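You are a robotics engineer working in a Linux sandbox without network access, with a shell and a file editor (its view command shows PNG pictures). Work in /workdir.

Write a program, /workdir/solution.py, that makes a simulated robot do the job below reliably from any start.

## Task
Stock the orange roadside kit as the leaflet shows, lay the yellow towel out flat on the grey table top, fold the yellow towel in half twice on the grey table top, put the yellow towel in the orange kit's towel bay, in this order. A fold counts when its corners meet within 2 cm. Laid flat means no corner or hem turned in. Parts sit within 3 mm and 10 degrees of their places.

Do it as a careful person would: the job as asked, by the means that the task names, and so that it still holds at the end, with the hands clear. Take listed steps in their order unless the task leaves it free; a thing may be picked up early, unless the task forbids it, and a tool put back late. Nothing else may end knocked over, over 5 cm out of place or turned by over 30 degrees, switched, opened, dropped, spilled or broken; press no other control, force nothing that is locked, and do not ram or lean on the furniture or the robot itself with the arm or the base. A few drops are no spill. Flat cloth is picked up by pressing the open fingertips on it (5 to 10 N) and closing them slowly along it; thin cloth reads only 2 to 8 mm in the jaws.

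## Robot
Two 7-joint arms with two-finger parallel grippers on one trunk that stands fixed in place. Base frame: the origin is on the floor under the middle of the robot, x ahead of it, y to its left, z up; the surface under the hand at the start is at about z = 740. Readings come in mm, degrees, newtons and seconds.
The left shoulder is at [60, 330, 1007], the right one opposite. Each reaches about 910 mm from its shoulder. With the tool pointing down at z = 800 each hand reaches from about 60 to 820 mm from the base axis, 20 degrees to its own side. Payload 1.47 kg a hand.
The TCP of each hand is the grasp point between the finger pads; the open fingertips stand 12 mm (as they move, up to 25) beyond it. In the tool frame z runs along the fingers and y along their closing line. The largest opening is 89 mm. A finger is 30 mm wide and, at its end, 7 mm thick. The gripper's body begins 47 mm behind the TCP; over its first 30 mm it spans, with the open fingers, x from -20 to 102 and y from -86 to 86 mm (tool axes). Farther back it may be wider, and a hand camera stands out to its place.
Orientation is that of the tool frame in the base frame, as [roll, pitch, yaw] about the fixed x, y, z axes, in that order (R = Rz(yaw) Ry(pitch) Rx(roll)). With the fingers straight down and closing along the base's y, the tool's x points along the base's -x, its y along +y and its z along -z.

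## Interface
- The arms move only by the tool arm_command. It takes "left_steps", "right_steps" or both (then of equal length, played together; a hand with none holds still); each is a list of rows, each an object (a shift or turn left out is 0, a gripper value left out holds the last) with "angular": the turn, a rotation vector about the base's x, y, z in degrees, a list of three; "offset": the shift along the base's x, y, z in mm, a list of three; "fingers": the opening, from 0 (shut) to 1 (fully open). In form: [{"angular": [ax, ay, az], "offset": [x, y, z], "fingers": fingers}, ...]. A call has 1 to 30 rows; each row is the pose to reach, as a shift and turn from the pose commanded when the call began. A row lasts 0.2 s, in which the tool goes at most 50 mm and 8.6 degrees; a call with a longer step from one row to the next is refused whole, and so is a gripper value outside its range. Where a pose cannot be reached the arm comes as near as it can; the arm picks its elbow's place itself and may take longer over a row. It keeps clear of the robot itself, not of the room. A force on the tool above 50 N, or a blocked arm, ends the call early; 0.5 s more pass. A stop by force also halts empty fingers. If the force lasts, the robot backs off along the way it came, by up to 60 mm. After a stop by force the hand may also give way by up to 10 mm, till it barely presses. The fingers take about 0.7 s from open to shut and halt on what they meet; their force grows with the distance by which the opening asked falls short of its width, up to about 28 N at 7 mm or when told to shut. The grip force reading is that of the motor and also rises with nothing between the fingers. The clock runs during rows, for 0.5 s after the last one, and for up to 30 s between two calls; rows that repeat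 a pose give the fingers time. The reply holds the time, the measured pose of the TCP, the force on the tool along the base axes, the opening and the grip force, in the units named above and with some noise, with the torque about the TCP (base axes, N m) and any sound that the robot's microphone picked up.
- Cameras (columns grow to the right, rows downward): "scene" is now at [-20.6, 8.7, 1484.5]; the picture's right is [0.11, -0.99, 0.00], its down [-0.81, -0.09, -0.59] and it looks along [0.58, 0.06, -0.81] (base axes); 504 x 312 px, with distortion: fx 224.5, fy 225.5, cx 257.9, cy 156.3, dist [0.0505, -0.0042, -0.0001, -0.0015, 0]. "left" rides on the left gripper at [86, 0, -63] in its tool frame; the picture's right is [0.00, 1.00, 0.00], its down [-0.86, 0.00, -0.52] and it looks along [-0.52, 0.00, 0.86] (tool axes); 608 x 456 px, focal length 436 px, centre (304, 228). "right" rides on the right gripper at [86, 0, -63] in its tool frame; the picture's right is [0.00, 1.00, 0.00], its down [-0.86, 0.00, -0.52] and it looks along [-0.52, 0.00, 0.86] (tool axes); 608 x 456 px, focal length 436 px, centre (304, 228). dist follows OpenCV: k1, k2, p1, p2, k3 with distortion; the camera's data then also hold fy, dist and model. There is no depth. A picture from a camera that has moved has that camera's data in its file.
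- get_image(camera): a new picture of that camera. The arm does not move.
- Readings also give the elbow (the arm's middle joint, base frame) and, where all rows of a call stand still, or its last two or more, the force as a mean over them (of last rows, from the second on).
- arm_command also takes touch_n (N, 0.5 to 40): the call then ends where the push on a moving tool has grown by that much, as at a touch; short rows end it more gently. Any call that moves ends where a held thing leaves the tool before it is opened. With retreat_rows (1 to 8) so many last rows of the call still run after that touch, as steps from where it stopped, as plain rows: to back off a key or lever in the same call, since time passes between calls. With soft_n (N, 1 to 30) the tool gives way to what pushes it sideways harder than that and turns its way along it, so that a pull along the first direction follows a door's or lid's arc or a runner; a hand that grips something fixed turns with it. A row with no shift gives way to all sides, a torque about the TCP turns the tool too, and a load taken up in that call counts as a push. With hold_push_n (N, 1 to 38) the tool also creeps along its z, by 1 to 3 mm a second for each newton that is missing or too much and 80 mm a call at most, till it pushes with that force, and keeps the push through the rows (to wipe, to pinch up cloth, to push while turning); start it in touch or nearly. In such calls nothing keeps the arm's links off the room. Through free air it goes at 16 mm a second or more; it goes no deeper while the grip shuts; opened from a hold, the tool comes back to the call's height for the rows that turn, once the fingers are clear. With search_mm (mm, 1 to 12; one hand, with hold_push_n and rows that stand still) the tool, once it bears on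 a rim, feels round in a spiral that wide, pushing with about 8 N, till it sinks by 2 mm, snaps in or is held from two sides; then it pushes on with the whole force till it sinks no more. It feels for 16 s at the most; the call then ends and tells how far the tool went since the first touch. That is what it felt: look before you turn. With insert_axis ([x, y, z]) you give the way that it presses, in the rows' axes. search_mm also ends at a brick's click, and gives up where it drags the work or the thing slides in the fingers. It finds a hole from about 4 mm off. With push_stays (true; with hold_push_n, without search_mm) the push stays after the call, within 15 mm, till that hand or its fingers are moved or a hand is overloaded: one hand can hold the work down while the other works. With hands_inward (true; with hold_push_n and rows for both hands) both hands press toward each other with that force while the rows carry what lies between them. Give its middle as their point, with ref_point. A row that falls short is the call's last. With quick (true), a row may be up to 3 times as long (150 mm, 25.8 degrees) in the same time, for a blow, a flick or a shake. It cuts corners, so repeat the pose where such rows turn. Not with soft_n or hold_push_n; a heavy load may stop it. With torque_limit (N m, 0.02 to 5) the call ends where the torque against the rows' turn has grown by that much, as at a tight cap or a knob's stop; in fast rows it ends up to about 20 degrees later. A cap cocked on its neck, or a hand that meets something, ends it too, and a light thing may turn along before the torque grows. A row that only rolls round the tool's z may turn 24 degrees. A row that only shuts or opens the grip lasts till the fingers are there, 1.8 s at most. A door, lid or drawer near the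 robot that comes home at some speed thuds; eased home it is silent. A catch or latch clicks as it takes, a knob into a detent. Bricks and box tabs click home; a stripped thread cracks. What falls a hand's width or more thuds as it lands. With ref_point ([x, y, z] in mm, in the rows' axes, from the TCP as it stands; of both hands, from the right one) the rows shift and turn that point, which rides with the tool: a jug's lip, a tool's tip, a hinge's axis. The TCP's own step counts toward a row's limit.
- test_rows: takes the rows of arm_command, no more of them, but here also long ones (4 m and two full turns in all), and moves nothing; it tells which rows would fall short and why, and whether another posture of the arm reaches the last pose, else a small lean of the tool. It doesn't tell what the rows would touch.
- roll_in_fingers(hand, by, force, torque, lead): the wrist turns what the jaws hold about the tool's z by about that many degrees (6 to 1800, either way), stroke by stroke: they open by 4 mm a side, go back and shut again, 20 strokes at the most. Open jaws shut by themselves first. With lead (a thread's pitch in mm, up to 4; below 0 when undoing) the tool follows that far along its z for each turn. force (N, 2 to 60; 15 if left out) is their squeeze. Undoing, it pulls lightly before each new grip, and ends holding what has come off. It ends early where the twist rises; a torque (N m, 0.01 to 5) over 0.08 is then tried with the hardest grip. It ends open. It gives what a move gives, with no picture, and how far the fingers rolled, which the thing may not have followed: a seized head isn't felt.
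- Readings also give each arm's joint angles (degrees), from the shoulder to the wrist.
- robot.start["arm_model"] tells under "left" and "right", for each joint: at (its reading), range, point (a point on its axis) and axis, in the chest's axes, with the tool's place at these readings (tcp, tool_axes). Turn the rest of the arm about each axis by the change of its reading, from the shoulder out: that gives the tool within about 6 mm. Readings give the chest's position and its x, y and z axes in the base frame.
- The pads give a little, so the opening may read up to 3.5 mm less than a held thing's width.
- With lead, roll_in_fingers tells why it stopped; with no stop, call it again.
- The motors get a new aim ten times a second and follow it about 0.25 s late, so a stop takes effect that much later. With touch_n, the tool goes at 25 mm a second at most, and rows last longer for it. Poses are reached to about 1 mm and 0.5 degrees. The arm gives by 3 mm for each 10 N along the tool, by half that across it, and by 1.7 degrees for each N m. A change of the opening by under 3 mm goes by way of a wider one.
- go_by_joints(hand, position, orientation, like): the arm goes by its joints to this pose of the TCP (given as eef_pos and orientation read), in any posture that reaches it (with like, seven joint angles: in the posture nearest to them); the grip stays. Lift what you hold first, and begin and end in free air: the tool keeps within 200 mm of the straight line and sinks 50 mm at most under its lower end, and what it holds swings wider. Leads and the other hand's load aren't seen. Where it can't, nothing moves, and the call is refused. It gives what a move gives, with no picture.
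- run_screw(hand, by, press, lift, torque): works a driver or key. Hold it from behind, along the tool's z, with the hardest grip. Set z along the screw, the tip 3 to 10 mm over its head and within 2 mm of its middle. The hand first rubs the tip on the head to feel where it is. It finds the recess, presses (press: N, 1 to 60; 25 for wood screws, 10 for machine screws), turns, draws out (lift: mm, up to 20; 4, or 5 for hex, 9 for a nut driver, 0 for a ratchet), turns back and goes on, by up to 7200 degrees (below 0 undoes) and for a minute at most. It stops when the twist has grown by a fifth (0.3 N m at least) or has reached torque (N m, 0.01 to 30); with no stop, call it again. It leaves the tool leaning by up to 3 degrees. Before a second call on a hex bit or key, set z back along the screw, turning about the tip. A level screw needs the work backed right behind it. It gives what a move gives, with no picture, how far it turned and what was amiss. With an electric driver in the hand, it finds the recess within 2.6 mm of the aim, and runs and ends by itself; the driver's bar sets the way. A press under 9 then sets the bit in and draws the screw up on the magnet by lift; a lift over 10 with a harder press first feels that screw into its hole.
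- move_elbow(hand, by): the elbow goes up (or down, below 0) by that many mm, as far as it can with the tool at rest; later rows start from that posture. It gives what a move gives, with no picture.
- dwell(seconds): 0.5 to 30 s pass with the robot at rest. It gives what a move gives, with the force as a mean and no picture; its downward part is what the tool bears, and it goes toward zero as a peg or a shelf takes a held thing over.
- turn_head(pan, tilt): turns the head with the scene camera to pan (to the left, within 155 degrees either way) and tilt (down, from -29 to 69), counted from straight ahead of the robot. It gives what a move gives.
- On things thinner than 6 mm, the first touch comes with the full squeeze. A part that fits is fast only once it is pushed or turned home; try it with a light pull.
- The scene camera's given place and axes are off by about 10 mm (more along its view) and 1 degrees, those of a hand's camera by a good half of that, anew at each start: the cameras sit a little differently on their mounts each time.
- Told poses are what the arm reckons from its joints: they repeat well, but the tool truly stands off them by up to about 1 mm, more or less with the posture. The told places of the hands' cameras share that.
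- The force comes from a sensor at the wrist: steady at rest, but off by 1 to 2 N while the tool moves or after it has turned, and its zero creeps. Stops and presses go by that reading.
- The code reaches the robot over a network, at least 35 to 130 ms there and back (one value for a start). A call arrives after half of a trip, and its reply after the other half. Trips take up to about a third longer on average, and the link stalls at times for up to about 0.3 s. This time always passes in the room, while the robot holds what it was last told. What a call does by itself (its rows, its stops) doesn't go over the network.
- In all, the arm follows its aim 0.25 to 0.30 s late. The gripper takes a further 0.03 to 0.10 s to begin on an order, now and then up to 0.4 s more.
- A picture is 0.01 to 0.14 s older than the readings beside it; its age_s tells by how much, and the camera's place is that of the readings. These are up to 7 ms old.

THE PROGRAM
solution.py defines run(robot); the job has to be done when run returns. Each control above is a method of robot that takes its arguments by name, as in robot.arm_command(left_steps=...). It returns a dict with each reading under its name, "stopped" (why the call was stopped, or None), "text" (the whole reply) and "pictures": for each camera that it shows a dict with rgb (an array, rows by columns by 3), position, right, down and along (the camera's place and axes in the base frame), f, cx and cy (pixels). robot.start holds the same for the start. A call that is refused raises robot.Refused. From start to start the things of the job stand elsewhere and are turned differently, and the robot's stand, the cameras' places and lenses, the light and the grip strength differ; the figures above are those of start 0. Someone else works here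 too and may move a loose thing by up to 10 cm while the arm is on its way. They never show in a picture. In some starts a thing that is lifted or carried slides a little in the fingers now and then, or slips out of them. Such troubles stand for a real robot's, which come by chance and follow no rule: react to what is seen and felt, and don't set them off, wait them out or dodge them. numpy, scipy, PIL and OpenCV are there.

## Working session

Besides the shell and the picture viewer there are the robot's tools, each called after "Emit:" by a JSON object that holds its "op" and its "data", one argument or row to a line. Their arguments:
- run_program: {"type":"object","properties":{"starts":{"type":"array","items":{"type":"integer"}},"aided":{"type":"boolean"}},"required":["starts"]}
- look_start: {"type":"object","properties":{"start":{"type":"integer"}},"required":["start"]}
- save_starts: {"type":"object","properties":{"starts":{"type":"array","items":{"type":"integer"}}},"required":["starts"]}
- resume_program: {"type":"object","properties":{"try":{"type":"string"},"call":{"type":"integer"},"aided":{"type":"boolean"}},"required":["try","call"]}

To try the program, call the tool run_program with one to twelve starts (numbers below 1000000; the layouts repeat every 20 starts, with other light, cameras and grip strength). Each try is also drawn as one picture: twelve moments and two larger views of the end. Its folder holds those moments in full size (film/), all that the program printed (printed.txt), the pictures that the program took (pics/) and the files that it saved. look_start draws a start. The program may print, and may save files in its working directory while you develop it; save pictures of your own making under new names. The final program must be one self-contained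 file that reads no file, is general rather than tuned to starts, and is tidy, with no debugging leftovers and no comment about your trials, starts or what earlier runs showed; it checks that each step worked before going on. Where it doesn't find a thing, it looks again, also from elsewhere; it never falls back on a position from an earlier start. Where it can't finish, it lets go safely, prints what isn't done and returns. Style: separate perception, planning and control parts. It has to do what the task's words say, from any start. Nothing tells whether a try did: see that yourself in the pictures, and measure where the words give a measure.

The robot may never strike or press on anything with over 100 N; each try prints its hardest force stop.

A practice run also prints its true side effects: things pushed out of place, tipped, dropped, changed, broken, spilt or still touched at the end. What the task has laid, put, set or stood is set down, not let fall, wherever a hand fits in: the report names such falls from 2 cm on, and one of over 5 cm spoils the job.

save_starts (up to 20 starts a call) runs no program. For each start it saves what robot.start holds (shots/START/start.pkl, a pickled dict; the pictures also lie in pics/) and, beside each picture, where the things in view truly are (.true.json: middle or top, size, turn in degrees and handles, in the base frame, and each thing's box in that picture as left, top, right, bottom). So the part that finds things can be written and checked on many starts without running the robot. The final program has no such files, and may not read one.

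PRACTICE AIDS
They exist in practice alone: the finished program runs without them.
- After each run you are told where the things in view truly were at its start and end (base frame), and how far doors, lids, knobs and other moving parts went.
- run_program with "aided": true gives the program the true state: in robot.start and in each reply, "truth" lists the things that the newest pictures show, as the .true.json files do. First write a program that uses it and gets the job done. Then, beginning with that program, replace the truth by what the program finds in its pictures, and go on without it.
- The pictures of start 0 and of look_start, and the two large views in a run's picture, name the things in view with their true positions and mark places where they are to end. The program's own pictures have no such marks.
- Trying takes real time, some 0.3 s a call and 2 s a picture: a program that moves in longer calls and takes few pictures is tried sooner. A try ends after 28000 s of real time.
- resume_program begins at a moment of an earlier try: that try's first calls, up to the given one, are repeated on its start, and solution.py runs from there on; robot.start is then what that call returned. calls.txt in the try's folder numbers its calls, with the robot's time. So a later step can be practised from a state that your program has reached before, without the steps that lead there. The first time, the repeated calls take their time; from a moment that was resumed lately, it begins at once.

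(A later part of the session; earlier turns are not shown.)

```bash
cd /workdir && ls src dev && wc -l src/*.py && python3 dev/cl.py 057 | head -150
```

```text
dev:
av.py
base0.py
c1.py
c2.py
cal004.pkl
cl.py
ct.py
e1.py
e2.py
e3.py
e4.py
e5.py
e6.py
e7.py
e8.py
e9.py
ed.py
exp.py
f2.py
fv.py
ga.py
gv.py
heaps.pkl
hv.py
lab.pkl
lab.py
lg.sh
lib.py
lim.py
lp.py
mk.sh
mkexp.sh
mont.py
pl.py
pt.py
pv.py
r10.py
rs.py
spy.py
sq.py
st.py
tk.py
tmpconst.py
tp.py
tpl.py
truth.py
ts.py
ts2.py
tv.py
wp.py
wv.py

src:
a_head.py
b_camera.py
c1_scene.py
c2_parts.py
d1_towelsee.py
d2_bench.py
e_reach.py
f0_bench.py
f1_partplan.py
f2_towelplan.py
g_rig.py
h_stock.py
i_towel.py
j_job.py
   133 src/a_head.py
   218 src/b_camera.py
   117 src/c1_scene.py
   277 src/c2_parts.py
   224 src/d1_towelsee.py
    89 src/d2_bench.py
    92 src/e_reach.py
    64 src/f0_bench.py
   156 src/f1_partplan.py
   210 src/f2_towelplan.py
   206 src/g_rig.py
   210 src/h_stock.py
   244 src/i_towel.py
    57 src/j_job.py
  2297 total
6: V0 p52(r3.2) D p52(l2.8,r3.2) S252F p52(l2.4,r2.8) S255 FLAT@115 0.99 p50(l3.2,r2.8) F1 [-3,-4][-2,-3] p31(l3.2,r7.6) F2 <11> dx6 dy10 dz4 [TIMEUP] 277.4s/1021
10: V0 p52(r3.0) D p52(l2.2,r2.2) S257F p52(l3.0,r2.2) S258 FLAT@119 1.0 p50(l3.0,r3.0) F1 [-2,3][-4,6] p31(l4.1,r6.7) F2 <11> dx3 dy10 dz5 [TIMEUP] 292.8s/1093
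46: V0 p52(r2.9) D p52(l2.9,r2.9) S244F p52(l2.4,r3.1) S256 W FLAT@135 1.0 p50(l2.9,r3.1) F1 [1,2][-1,0] p31(l3.1,r4.8) F2 <16> dx3 dy16 dz5 [TIMEUP] 338.8s/1110
50: V0 p52(r2.8) D p52(l2.8,r2.4) S258F p52(l2.8,r3.1) S259 p52(l2.4,r2.8) S256 p52(l3.1,r2.8) S259 p52(l2.8,r3.1) S259 p52(l3.1,r2.8) S258 [TIMEUP] 370.4s/1213
66: V0 p52(r3.2) D p52(l3.2,r2.9) S260F p52(l2.4,r2.4) S257 FLAT@120 1.0 p50(l2.9,r2.9) F1 [0,-2][-2,-2] p31(l1.9,r2.4)! p31(l4.5,r4.5) [TIMEUP] 371.6s/1334
86: V0 p52(r2.7) D p52(l3.0,r3.0) S255F p52(l3.0,r2.7) S260 FLAT@115 1.0 p50(l3.0,r3.0) F1 [-3,-2][-1,-3] p31(l3.0,r12.5)! p31(l3.0,r4.9) F2 <38> dx17 dy34 dz4 [the corners of a fold do not meet] [TIMEUP] 360.0s/1286
90: V0 p52(r3.1) D p52(l2.4,r2.8) S274F p52(l2.4,r20.6)! S274 p52(l2.1,r2.8) S309 p52(l2.8,r2.8) S255 p52(l2.4,r2.4) S253 FLAT@206 1.0 p50(l2.8,r2.8) [TIMEUP] 371.8s/1348
110: V0 p52(r3.2) D p52(l3.2,r3.2) S259F p52(l2.8,r2.4) S256 p52(l2.8,r3.2) S257 W FLAT@167 0.99 p50(l3.2,r2.8) F1 [-4,3][4,0] p31(l3.6,r14.4)! [TIMEUP] 370.8s/1223
126: V0 p52(r2.9) D p52(l3.1,r3.9) S220F p52(l3.1,r2.3) S259 FLAT@120 1.0 p50(l2.9,r2.9) F1 [1,4][0,-7] p31(l3.1,r13.3)! p31(l4.4,r3.9) F2 <40> dx18 dy38 dz4 [the corners of a fold do not meet] [TIMEUP] 348.6s/1211
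146: V0 p52(r3.1) D p52(l4.4,r2.3) S259F p52(l3.6,r2.9) S230 p52(l4.7,r3.1) S240 p52(l2.3,r2.3) S335 p52(l2.3,r3.6) S240 [TIMEUP] 371.2s/1448
166: V0 p52(r2.9) D p52(l4.0,r2.5) S162F p52(l8.0,r3.2) S216 p52(l2.5,r2.5) S259 FLAT@145 1.0 p50(l2.9,r2.9) F1 [-2,2][-1,-2] p31(l3.6,r13.1)! [TIMEUP] 370.5s/1278
186: V0 p52(r2.7) D p52(l2.7,r2.7) S251F p52(l2.7,r2.7) S259 W FLAT@132 1.0 p50(l2.7,r2.7) F1 [-2,1][-1,2] p31(l3.1,r4.3) F2 <15> dx7 dy13 dz6 [TIMEUP] 329.0s/1180
```

```bash
cd /workdir && cat src/i_towel.py
```

```text
# =============================================================================
# Control: the towel
# =============================================================================

class Folder:
    """Spreads, folds and stows the towel."""

    def __init__(self, rig, bench):
        self.rig, self.bench = rig, replace(bench, towel=None)

    def look(self, hand, centre, yaw, tilt, distance, z=CLOTH_Z):
        self.rig.travel({hand: viewing(at_height(centre, TABLE_Z), yaw, tilt, distance)}, FULL_OPENING, rest=2)
        return find_towel(self.rig.picture(hand), z)

    def look_at_all(self, centre, distance=480.0, z=CLOTH_Z):
        """The whole outline, sought from other places if it is not where it was left."""
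        self.rig.park("right")
        for _ in range(3):
            sheet = self.look("left", centre, 0, 31, distance, z)
            if sheet and sheet.whole:
                return sheet
            if not sheet:
                self.rig.park("left")
            seen = sheet or find_towel(self.rig.picture("scene"))
            centre, distance = seen.box.centre - [25, 0] if seen else self.bench.middle, 520.0
        if not sheet:
            raise Trouble("the towel is not in sight")
        return sheet

    def hover(self, grips, opening):
        def above(height, apart=0.0):
            return {hand: leaned(hand, Pose(at_height(grip.spot + apart * SIDE[hand], self.bench.floor(grip.spot) + height),
                                            tool_axes(grip.yaw)), 5) for hand, grip in grips.items()}

        close = len(grips) == 2 and grips["left"].spot[1] - grips["right"].spot[1] < 200
        self.rig.travel(above(170, np.array([0.0, 110.0])) if close else above(130), opening)
        if close:
            self.rig.move(above(110))
        self.rig.move(above(tip_length(opening) + 10), speed=28, rest=3)
        self.rig.tare(grips)

    def press(self, hands, opening, push):
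        """Set the fingertips down from just above the cloth, until both bear about the same."""
        rig = self.rig
        rig.glide({hand: rig.aim[hand].shifted(-8 * UP) for hand in hands})
        rig.fingers(hands, [opening] * 3, hold_push_n=rig.push_reading(hands, push))
        for _ in range(4):
            if all(abs(rig.rocking(hand)) < 0.06 and rig.force(hand)[2] > 0.6 * push for hand in hands):
                break
            rig.bear(hands, opening, push, rows=2)

    def gather(self, hands, how):
        """Push up a ridge, clamp it and lift it a little; tells if all grips are good."""
        rig = self.rig
        self.press(hands, how.openings[0], PINCH_PUSH)
        for opening in how.openings[1:]:
            rig.bear(hands, opening, PINCH_PUSH)
        rig.fingers(hands, [0])
        rig.glide({hand: rig.aim[hand].shifted(17 * UP) for hand in hands}, speed=10)
        return all(how.widths[0] < rig.width(hand) < how.widths[1] for hand in hands)

    def pinch(self, grips, how):
        self.hover(grips, how.openings[0])
        return self.gather(grips, how)

    def pinch_strip(self, grips):
        """The left hand pinches the crease and draws it away from the hems, which arches both plies for the right."""
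        rig, way = self.rig, at_height(along(grips["left"].yaw), 0)
        self.hover(grips, CREASE_PINCH.openings[0])
        rig.shift("right", 14 * UP - 2 * way, opening=ARCH_PINCH.openings[0])
        if not self.gather(["left"], CREASE_PINCH):
            return False
        for draw in ARCHING_DRAWS:
            if arch_depth(rig.picture("right"), Box(rig.aim["right"].p[:2], grips["right"].yaw)) > ARCH_DEPTH:
                break
            rig.move({hand: rig.aim[hand].shifted(draw * way) for hand in HANDS}, speed=7)
        rig.shift("right", -12 * UP, speed=6)
        return self.gather(["right"], ARCH_PINCH)

    def unpinch(self, hands, drift=(0.0, 0.0)):
        """Set a ridge down and spread it out with the fingertips, which meanwhile drift to one side."""
        rig = self.rig
        rig.glide({hand: Pose(at_height(rig.aim[hand].p, self.bench.floor(rig.aim[hand].p) + 36),
                              tool_axes(tool_yaw(rig.aim[hand].R))) for hand in hands}, speed=10, rest=3)
        rig.tare(hands)
        rig.glide({hand: rig.aim[hand].shifted(-7 * UP) for hand in hands})
        rig.fingers(hands, [10])
        rig.bear(hands, 10, 8, rows=2)
        for opening in (28, 46, 58):
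            rig.bear(hands, opening, 8, drift=at_height(drift, 0) / 3)
        rig.glide({hand: leaned(hand, rig.aim[hand].raised(TABLE_Z + 140)) for hand in hands}, speed=25)

    def part_hands(self):
        aim = self.rig.aim
        self.rig.glide({hand: leaned(hand, aim[hand].shifted([0, 90 * SIDE[hand], 0]).raised(TABLE_Z + 180))
                        if aim[hand].p[2] < TABLE_Z + 180 else aim[hand] for hand in HANDS})

    def release(self, hands, opening):
        """Open, and draw the fingers off the cloth along their own length, the hands parting a little."""
        rig = self.rig
        rig.fingers(hands, [opening])
        middle = np.mean([rig.aim[hand].p for hand in hands], axis=0)
        paths = {}
        for hand in hands:
            aim, outward = rig.aim[hand], unit(rig.aim[hand].p - middle)
            paths[hand] = [aim.shifted(8 * outward - 62 * aim.R[:, 2]),
                           Pose(at_height(aim.p + 25 * outward, TABLE_Z + 150), tool_axes(tool_yaw(aim.R)))]
        rig.glide({hand: [leaned(hand, pose, 5) for pose in path] for hand, path in paths.items()}, speed=22)

    def put_down(self):
        """Lower whatever cloth the hands hold onto the table and let go of it."""
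        rig = self.rig
        holding = [hand for hand in HANDS if 0.6 < rig.width(hand) < 18]
        if len(holding) == 1:
            rig.park(OTHER[holding[0]])
        if holding:
            middle = np.mean([rig.pose(hand).p[:2] for hand in holding], axis=0)
            grips = {hand: Grip(rig.pose(hand).p[:2] - middle, tool_yaw(rig.pose(hand).R)) for hand in holding}
            height = max(rig.pose(holding[0]).p[2] - TABLE_Z, 120)
            rig.glide(stroke(grips, self.bench.middle, 0, ((-80, height, 0), (30, 45, 0))), speed=25)
            self.release(holding, 50)

    def move_aside(self):
        """Take the towel off whatever it may cover."""
        sheet = self.look_at_all(self.bench.middle)
        hand, grip, _ = drawing_grips(sheet, self.bench, []) or (None, None, None)
        if not hand:
            raise Trouble("no corner of the towel is within reach")
        self.rig.park(OTHER[hand])
        if self.pinch({hand: grip}, CORNER_PINCH):
            self.rig.move({hand: aside_path(hand, grip, sheet, self.bench)}, speed=18)
        self.unpinch([hand])

    def draw_out(self, hand, grip, goal):
        """Draw a corner out of a heap; gives from where to where."""
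        self.rig.park(OTHER[hand])
        if not self.pinch({hand: grip}, CORNER_PINCH):
            return None
        self.rig.move(stroke({hand: goal}, 0.0, 0, ((0, 55, 0),)), speed=25)
        self.unpinch([hand])
        return grip.spot, goal.spot

    def relay(self, sheet, grips, turn_over):
        """Hang the towel from two grips, draw it taut, and trail it onto the table; gives where the grips end."""
        rig, middle = self.rig, self.bench.middle
        if not self.pinch(grips, CORNER_PINCH):
            self.unpinch(HANDS)
            return grip_frame(grips).centre
        way = 180.0 * ((grip_frame(grips).local(sheet.outline.mean(axis=0))[0] > 0) != turn_over)
        rig.move(hanging_path(grips, middle, way), speed=30, rest=2)
        slack = 340 - norm(rig.aim["left"].p - rig.aim["right"].p)
        rig.glide({hand: rig.aim[hand].shifted([0, SIDE[hand] * slack / 2, 0]) for hand in HANDS}, speed=4, touch_n=2.0)
        if min(rig.width(hand) for hand in HANDS) < 0.6:
            raise Trouble("the towel slipped out of a hand")
        taut = abreast(in_frame(grips, grip_frame(grips)), norm(rig.aim["left"].p - rig.aim["right"].p) - 5)
        rig.move(stroke(taut, middle, way, LAY), speed=25)
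        self.unpinch(HANDS, along(way) * 36)
        return middle + along(way) * LAY[-1][0]

    def wipe(self, hand, grips, last):
        """Stroke along a hem with light fingertips while the other hand holds its far end down."""
        rig = self.rig
        self.hover(grips, WIPE_OPENING)
        self.press([OTHER[hand]], WIPE_OPENING, 12)
        self.press([hand], WIPE_OPENING, WIPE_PUSH)
        rig.shift(hand, at_height(last - grips[hand].spot, 0), speed=7, hold_push_n=rig.push_reading([hand], WIPE_PUSH))
        rig.glide({hand: leaned(hand, rig.aim[hand].raised(TABLE_Z + 130)) for hand in HANDS}, speed=25)
        self.part_hands()

    def smooth(self, sheet):
        """Wipe out the flaws of an open towel, each twice at most; gives the towel as it then lies."""
        wiped = []
        while lies_open(sheet):
            plans = {index: wiping_grips(sheet, index, axis, self.bench) for index, axis in sheet.flaws.items()}
            index = next((index for index in plans if plans[index] and wiped.count(index) < 2), None)
            if index is None:
                break
            self.wipe(*plans[index])
            wiped.append(index)
            sheet = self.look_at_all(self.bench.middle)
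        return sheet

    def spread(self):
        """Hang and lay the towel until it is flat; it is turned over where a flap may be tucked under."""
        tried, turn_over, drawn = [], True, None
        for _ in range(12):
            sheet = self.smooth(self.look_at_all(self.bench.middle))
            if lies_flat(sheet):
                return sheet
            turn_over = turn_over or (lies_open(sheet) and bool(sheet.flaws))
            score, grips = spreading_grips(sheet, self.bench, tried[-2:], drawn)
            drawing = drawing_grips(sheet, self.bench, tried[-2:])
            if drawing and (not grips or (sheet.share < 0.45 and score < 100 and not drawn)):
                tried, turn_over, drawn = tried + [drawing[1].spot], True, self.draw_out(*drawing)
            elif grips:
                tried = tried[-1:] * (sheet.share < 0.45) + [self.relay(sheet, grips, turn_over)]
                turn_over, drawn = False, None
            else:
                raise Trouble("no corner of the towel is within reach")
            self.part_hands()
        raise Trouble("the towel does not lie flat")

    def take(self, sheet, folds, plan_grips, pinch):
        """Pinch a towel that lies tidily with so many folds; gives it as last seen, and the grips."""
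        for _ in range(4):
            grips = plan_grips(sheet.box)
            if not all(can_pinch(hand, grip, self.bench) for hand, grip in grips.items()):
                raise Trouble("the towel lies where it cannot be pinched")
            if pinch(grips):
                return sheet, grips
            self.unpinch(grips)
            self.part_hands()
            sheet = self.look_at_all(sheet.box.centre)
            if not (lies_folded(sheet, folds) if folds else lies_flat(sheet)):
                raise Trouble("a pinch has rumpled the towel")
        raise Trouble("the towel could not be pinched")

    def fold(self, sheet, folds):
        """Pinch both ends of the middle line, lift until the halves hang together, and lay them down."""
        rig = self.rig
        plan_grips, pinch, plan_path = {1: (first_fold_grips, functools.partial(self.pinch, how=HEM_PINCH), first_fold_path),
                                        2: (second_fold_grips, self.pinch_strip, second_fold_path)}[folds]
        sheet, grips = self.take(sheet, folds - 1, plan_grips, pinch)
        paths = plan_path(in_frame(grips, sheet.box), self.bench)
        rig.move({hand: [rig.aim[hand].raised(path[0].p[2]), path[0]] for hand, path in paths.items()}, speed=25, rest=2)
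        rig.move({hand: path[1:] for hand, path in paths.items()}, speed=20)
        self.release(HANDS, 22)
        self.part_hands()
        sheet = self.look_at_all(np.mean([pose.p for path in paths.values() for pose in path[-3:]], axis=0), 430)
        if not lies_folded(sheet, folds):
            raise Trouble("the corners of a fold do not meet")
        return sheet

    def stow(self, sheet):
        """Scoop up the last crease and draw the towel over the rim into its bay."""
        bay = self.bench.bay
        self.take(sheet, 2, scoop_grip, functools.partial(self.pinch, how=CREASE_SCOOP))
        self.rig.move(stroke({"left": Grip(np.zeros(2), bay.yaw)}, bay.apply([-6, 0]), bay.yaw + 90, STOW), speed=20)
        self.release(["left"], 22)
        sheet = self.look_at_all(bay.centre, 380, CLOTH_Z + 6)
        if not lies_folded(sheet, 2) or max(outside_by(bay.corners, point) for point in sheet.outline) > 3:
            raise Trouble("the towel does not lie folded in its bay")
```

```bash
cd /workdir && cat src/f2_towelplan.py src/j_job.py
```

```text
# =============================================================================
# Planning: the towel
# =============================================================================

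@dataclass(frozen=True)
class Pinch:
    """The openings through which pressed fingertips gather cloth, and the widths of a good grip."""
    openings: tuple
    widths: tuple


@dataclass(frozen=True)
class Grip:
    spot: np.ndarray
    yaw: float


CORNER_PINCH = Pinch((52, 39, 26, 13), (1.3, 18.0))
HEM_PINCH = Pinch((50, 37, 25, 12), (1.4, 3.6))
CREASE_PINCH = Pinch((48, 36, 24, 12), (1.4, 9.0))
ARCH_PINCH = Pinch((31, 22, 13), (3.7, 9.0))
CREASE_SCOOP = Pinch((44, 33, 22, 12), (2.2, 12.0))
PINCH_PUSH, WIPE_PUSH, WIPE_OPENING = 10.0, 3.0, 12.0
ARCHING_DRAWS, ARCH_DEPTH = (9, 5, 5, 6, 7, 8, 8), 9.5

# A stroke is a list of (way along the table, height of the TCP above it, lean of the wrist along the way).
LAY = ((-150, 290, 0), (-120, 258, 0), (-70, 238, 0), (40, 115, 0), (96, 50, 0), (86, 34, 0), (104, 34, 0))
FIRST_FOLD = ((-120, 170, 0), (-95, 140, 0), (-40, 122, 0), (65, 33, 35))
SECOND_FOLD = ((-240, 180, 0), (-225, 150, 0), (-150, 122, 12), (-95, 90, 30), (-48, 55, 42), (0, 32, 42))
ASIDE = ((-110, 440, 0), (-110, 380, 0), (100, 34, 0))
STOW = ((-170, 60, 30), (-60, 60, 30), (66, 40, 30))


def stroke(grips, origin, way, points, slack=25.0, splay=0.0):
    """Hand poses for a stroke; the grips give each hand's offset from the line and its yaw, `splay` parts the wrists."""
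    return {hand: [leaned(hand, Pose(at_height(origin + grip.spot + along(way) * run, TABLE_Z + height),
                                     turn(at_height(along(way + 90) * lean, 0)) @ tool_axes(grip.yaw, -splay * lean)), slack)
                   for run, height, lean in points]
            for hand, grip in grips.items()}


def hanging_path(grips, middle, way):
    """Hand poses that lift two grips and swing them side by side, to where a laying stroke begins."""
    frame, hang = grip_frame(grips), middle + along(way) * LAY[0][0]
    paths = {hand: [] for hand in grips}
    for share, height in ((0, 110), (0.33, 220), (0.67, 300), (1, 335)):
        stage = Box(frame.centre + (hang - frame.centre) * share, frame.yaw * (1 - share))
        for hand, grip in in_frame(grips, frame).items():
            pose = Pose(at_height(stage.apply(grip.spot), TABLE_Z + height), tool_axes(stage.yaw + grip.yaw))
            paths[hand].append(leaned(hand, pose))
    return paths


def aside_path(hand, grip, sheet, bench):
    """Hand poses that lift the whole towel by one grip, and trail it down along the freest lane of the table."""
    taken = np.r_[sheet.outline[:, 1], bench.tray.corners[:, 1], [part.centre[1] for part in bench.parts]]
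    lane = max(np.arange(bench.board.centre[1], bench.tray.corners[:, 1].min(), 10),
               key=lambda y: min(np.abs(taken - y).min(), 70) - abs(y - bench.middle[1]) / 12)
    lift = stroke({hand: Grip(sheet.box.centre, grip.yaw)}, 0.0, 0, ((0, 200, 0), (0, ASIDE[0][1], 0)))
    return lift[hand] + stroke({hand: Grip(np.array([bench.middle[0], lane]), 0)}, 0.0, 0, ASIDE)[hand]


def first_fold_path(grips, bench):
    return stroke(grips, bench.middle, 0, FIRST_FOLD)


def second_fold_path(grips, bench):
    """The hands are too close to lean for reach, so the stroke runs where both arms reach all of it."""
    def ease(paths):
        arms = [posture(hand, pose) for hand in HANDS for pose in paths[hand]]
        return min(min(arm.slack, 4 * (172 - abs(arm.roll)), 45) for arm in arms) - paths["left"][-1].p[1] / 10

    ends = itertools.product(bench.front + np.array([120, 100]),
                             np.arange(bench.board.corners[:, 1].max() + 170, bench.tray.corners[:, 1].min(), 5))
    return max((stroke(grips, np.array(end), 90, SECOND_FOLD, -math.inf, 0.14) for end in ends), key=ease)


def abreast(grips, span):
    return {hand: Grip(np.array([0.0, SIDE[hand] * span / 2]), grip.yaw) for hand, grip in grips.items()}


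def in_frame(grips, box):
    return {hand: Grip(box.local(grip.spot), grip.yaw - box.yaw) for hand, grip in grips.items()}


def apart(grips):
    return cv2.intersectConvexConvex(*(footprint(grip.spot, grip.yaw) for grip in grips.values()))[0] == 0


def can_pinch(hand, grip, bench, opening=52.0):
    pose = Pose(at_height(grip.spot, TABLE_Z + 25), tool_axes(grip.yaw))
    tips = Box(grip.spot, grip.yaw, np.array([36.0, opening + 20])).corners
    return (posture(hand, pose).slack > 6 and abs(wrist_roll(hand, grip.spot, grip.yaw)) < 165
            and np.ptp(bench.floor(tips)) < 1 and tips[:, 0].min() > bench.front - 8
            and clearance(pose, hand_boxes(opening), bench.obstacles()) > 5)


def can_hang(grips, bench):
    """Whether the wrists can roll far enough to bring the hands side by side."""
    for (hand, grip), run in itertools.product(grips.items(), (-150, 150)):
        swing = wrap(azimuth(hand, bench.middle + [run, 120 * SIDE[hand]]) - azimuth(hand, grip.spot))
        if abs(wrist_roll(hand, grip.spot, grip.yaw) - grip_frame(grips).yaw - swing) > 168:
            return False
    return True


def corner_grips(corner, body):
    """Both ways to pinch a corner: along the edge that runs with `body` if it is square, else along its middle."""
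    if 62 < corner.angle < 118 and corner.runs.min() > 35:
        side = along(heading(corner.inward) + 45 * np.sign(across(corner.inward) @ body))
        spot = corner.tip + side * 36 + across(side) * 18 * np.sign(across(side) @ corner.inward)
        spot = spot + corner.inward * (corner.bluntness - 20 if 20 < corner.bluntness < 99 else 0)
    else:
        side = body if angle_between(corner.inward, body) < 40 else corner.inward
        spot = corner.tip + corner.inward * 12 + side * 22
    return [Grip(spot, wrap(heading(side) + way)) for way in (90, -90)]


def hem_likeness(sheet, right, left, drawn):
    """How much two corners look like the ends of one hem, with the cloth on one side of them.

    A hem trails behind a corner that has just been `drawn` from one spot to another.
    """
    length, line = norm(left.tip - right.tip), unit(left.tip - right.tip)
    beside = (sheet.outline - right.tip) @ across(line)
    score = np.interp(length, (0, 255, 280, 308, 330), (0, 65, 100, 100, 30)) - 0.6 * min(beside.max(), -beside.min())
    for corner, toward in ((right, line), (left, -line)):
        astray = min(angle_between(edge, toward) for edge in corner.edges)
        score += np.clip(corner.merit, -15, 80) * np.interp(astray, (12, 35), (1.0, 0.5))
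        if drawn and norm(corner.tip - drawn[1]) < 65:
            score += np.interp(angle_between(toward, drawn[0] - drawn[1]), (22, 52), (100, 25))
    return score


def spreading_grips(sheet, bench, tried, drawn):
    """The pair of grips that promises to open the towel most; a pair round a middle already `tried` counts for less."""
    choices = []
    for right, left in itertools.permutations(sheet.corners, 2):
        line = unit(left.tip - right.tip)
        skew = abs(wrap(heading(line) - 90))
        if skew > 100:
            continue
        body = across(line) * np.sign((sheet.outline.mean(axis=0) - right.tip) @ across(line))
        likeness = hem_likeness(sheet, right, left, drawn) - 0.1 * skew
        for pair in itertools.product(corner_grips(left, body), corner_grips(right, body)):
            grips = dict(zip(HANDS, pair))
            repeats = sum(norm(grip_frame(grips).centre - middle) < 45 for middle in tried)
            awkward = sum(max(abs(wrist_roll(hand, grip.spot, grip.yaw)) - 135, 0) / 3
                          - 3 * SIDE[hand] * along(grip.yaw) @ line for hand, grip in grips.items())
            choices.append((likeness - 35 * repeats - awkward, grips))
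    for score, grips in sorted(choices, key=lambda choice: -choice[0]):
        if apart(grips) and can_hang(grips, bench) and all(can_pinch(hand, grip, bench) for hand, grip in grips.items()):
            return score, grips
    return -math.inf, None


def drawing_grips(sheet, bench, tried):
    """For a heap: a hand, its grip on the best corner, and that grip drawn out to a corner of the work space."""
    choices = []
    for corner, hand in itertools.product(sheet.corners, HANDS):
        outward = min((50 * SIDE[hand], 130 * SIDE[hand]), key=lambda way: corner.inward @ along(way))
        swing = wrap(outward - heading(-corner.inward))
        for grip in corner_grips(corner, corner.edges[0]) + corner_grips(corner, corner.edges[1]):
            goal = Grip(Box(bench.middle + along(outward) * 210, swing).apply(grip.spot - corner.tip), grip.yaw + swing)
            if can_pinch(hand, grip, bench) and can_pinch(hand, goal, bench):
                repeats = sum(norm(grip.spot - spot) < 45 for spot in tried)
                awkward = abs(swing) / 4 + abs(wrap(grip.yaw - 90 * SIDE[hand])) / 30
                gain = norm(goal.spot - sheet.box.centre) - norm(grip.spot - sheet.box.centre)
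                choices.append((corner.merit + min(gain, 60) - 35 * repeats - awkward, hand, grip, goal))
    return max(choices, key=lambda choice: choice[0])[1:] if choices else None


def wiping_grips(sheet, index, axis, bench):
    """The hand that wipes along a hem into a corner, both hands' first grips, and the wiper's last spot."""
    tip, gap = sheet.box.corners[index], sheet.gaps[index]
    inward = (-np.sign(sheet.box.local(tip))[:, None] * sheet.box.axes)[[axis, 1 - axis]]
    first, last, hold = tip + np.array([(1.5 * gap + 48, 14 + gap / 3), (11, 13), (262, 24)]) @ inward
    leftward = np.array([0, 1] if axis else [np.sign(tip[1]), 0])
    wiper = "left" if (first - hold) @ leftward > 0 else "right"
    way = heading(inward[0])
    for yaw in sorted((way + 90, way - 90), key=lambda yaw: abs(wrap(yaw))) + [way + 180]:
        for hold_yaw in (way, way + 90, way - 90):
            grips = {wiper: Grip(first, yaw), OTHER[wiper]: Grip(hold, hold_yaw)}
            if (apart(grips) and can_pinch(wiper, Grip(last, yaw), bench, WIPE_OPENING)
                    and all(can_pinch(hand, grip, bench, WIPE_OPENING) for hand, grip in grips.items())):
                return wiper, grips, last
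    return None


def grip_frame(grips):
    """The frame whose y runs from the right grip to the left one."""
    right, left = grips["right"].spot, grips["left"].spot
    return Box((right + left) / 2, wrap(heading(left - right) - 90))


def first_fold_grips(box):
    return {hand: Grip(box.apply([0, SIDE[hand] * (box.size[1] / 2 - 16)]), box.yaw + 90 * SIDE[hand]) for hand in HANDS}


def second_fold_grips(box):
    """Left on the crease and right on the hems, as near together as the backs of the hands allow."""
    near = 20 - box.size[0] / 2
    return {"left": Grip(box.apply([near + 125, 0]), box.yaw), "right": Grip(box.apply([near, 0]), box.yaw + 180)}


def scoop_grip(box):
    """One finger on the folded towel, the other on the table beyond its crease."""
    return {"left": Grip(box.apply([0, box.size[1] / 2 - 6]), box.yaw)}


# =============================================================================
# Control: the job
# =============================================================================

STEPS = ("stock the kit", "lay the towel out flat", "fold the towel twice", "put the towel in its bay")


class Job:
    """Takes the steps in their order, and starts over from a new survey when one has not worked."""

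    def __init__(self, robot):
        self.rig = Rig(robot)
        self.surveyor = Surveyor(self.rig)
        self.folder = None
        self.done = 0

    def attempt(self):
        bench, empty = self.surveyor.survey()
        self.folder, self.done = Folder(self.rig, bench), 0
        while empty:
            if Stocker(self.rig, bench).stock(empty) == empty:
                self.folder.move_aside()
                raise Trouble(f"no {empty[0].name} is in sight and within reach")
            bench, still_empty = self.surveyor.survey()
            if len(still_empty) >= len(empty):
                raise Trouble("a part does not sit in its hole")
            self.folder, empty = Folder(self.rig, bench), still_empty
        self.done = 1
        sheet = self.folder.spread()
        self.done = 2
        sheet = self.folder.fold(self.folder.fold(sheet, 1), 2)
        self.done = 3
        self.folder.stow(sheet)
        self.done = 4

    def clear_hands(self):
        if self.folder:
            self.folder.put_down()
        for hand in HANDS:
            self.rig.park(hand)


def run(robot):
    job, setbacks = Job(robot), []
    for _ in range(16):
        try:
            job.attempt()
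        except (Trouble, robot.Refused) as trouble:
            setbacks.append(str(trouble))
            print(f"Setback: {trouble}.")
        job.clear_hands()
        if job.done == len(STEPS):
            print("The job is done.")
            return
        if setbacks[-5:].count(setbacks[-1]) == 5:
            break
    print(f"Not done: {', '.join(STEPS[job.done:])}.")
```

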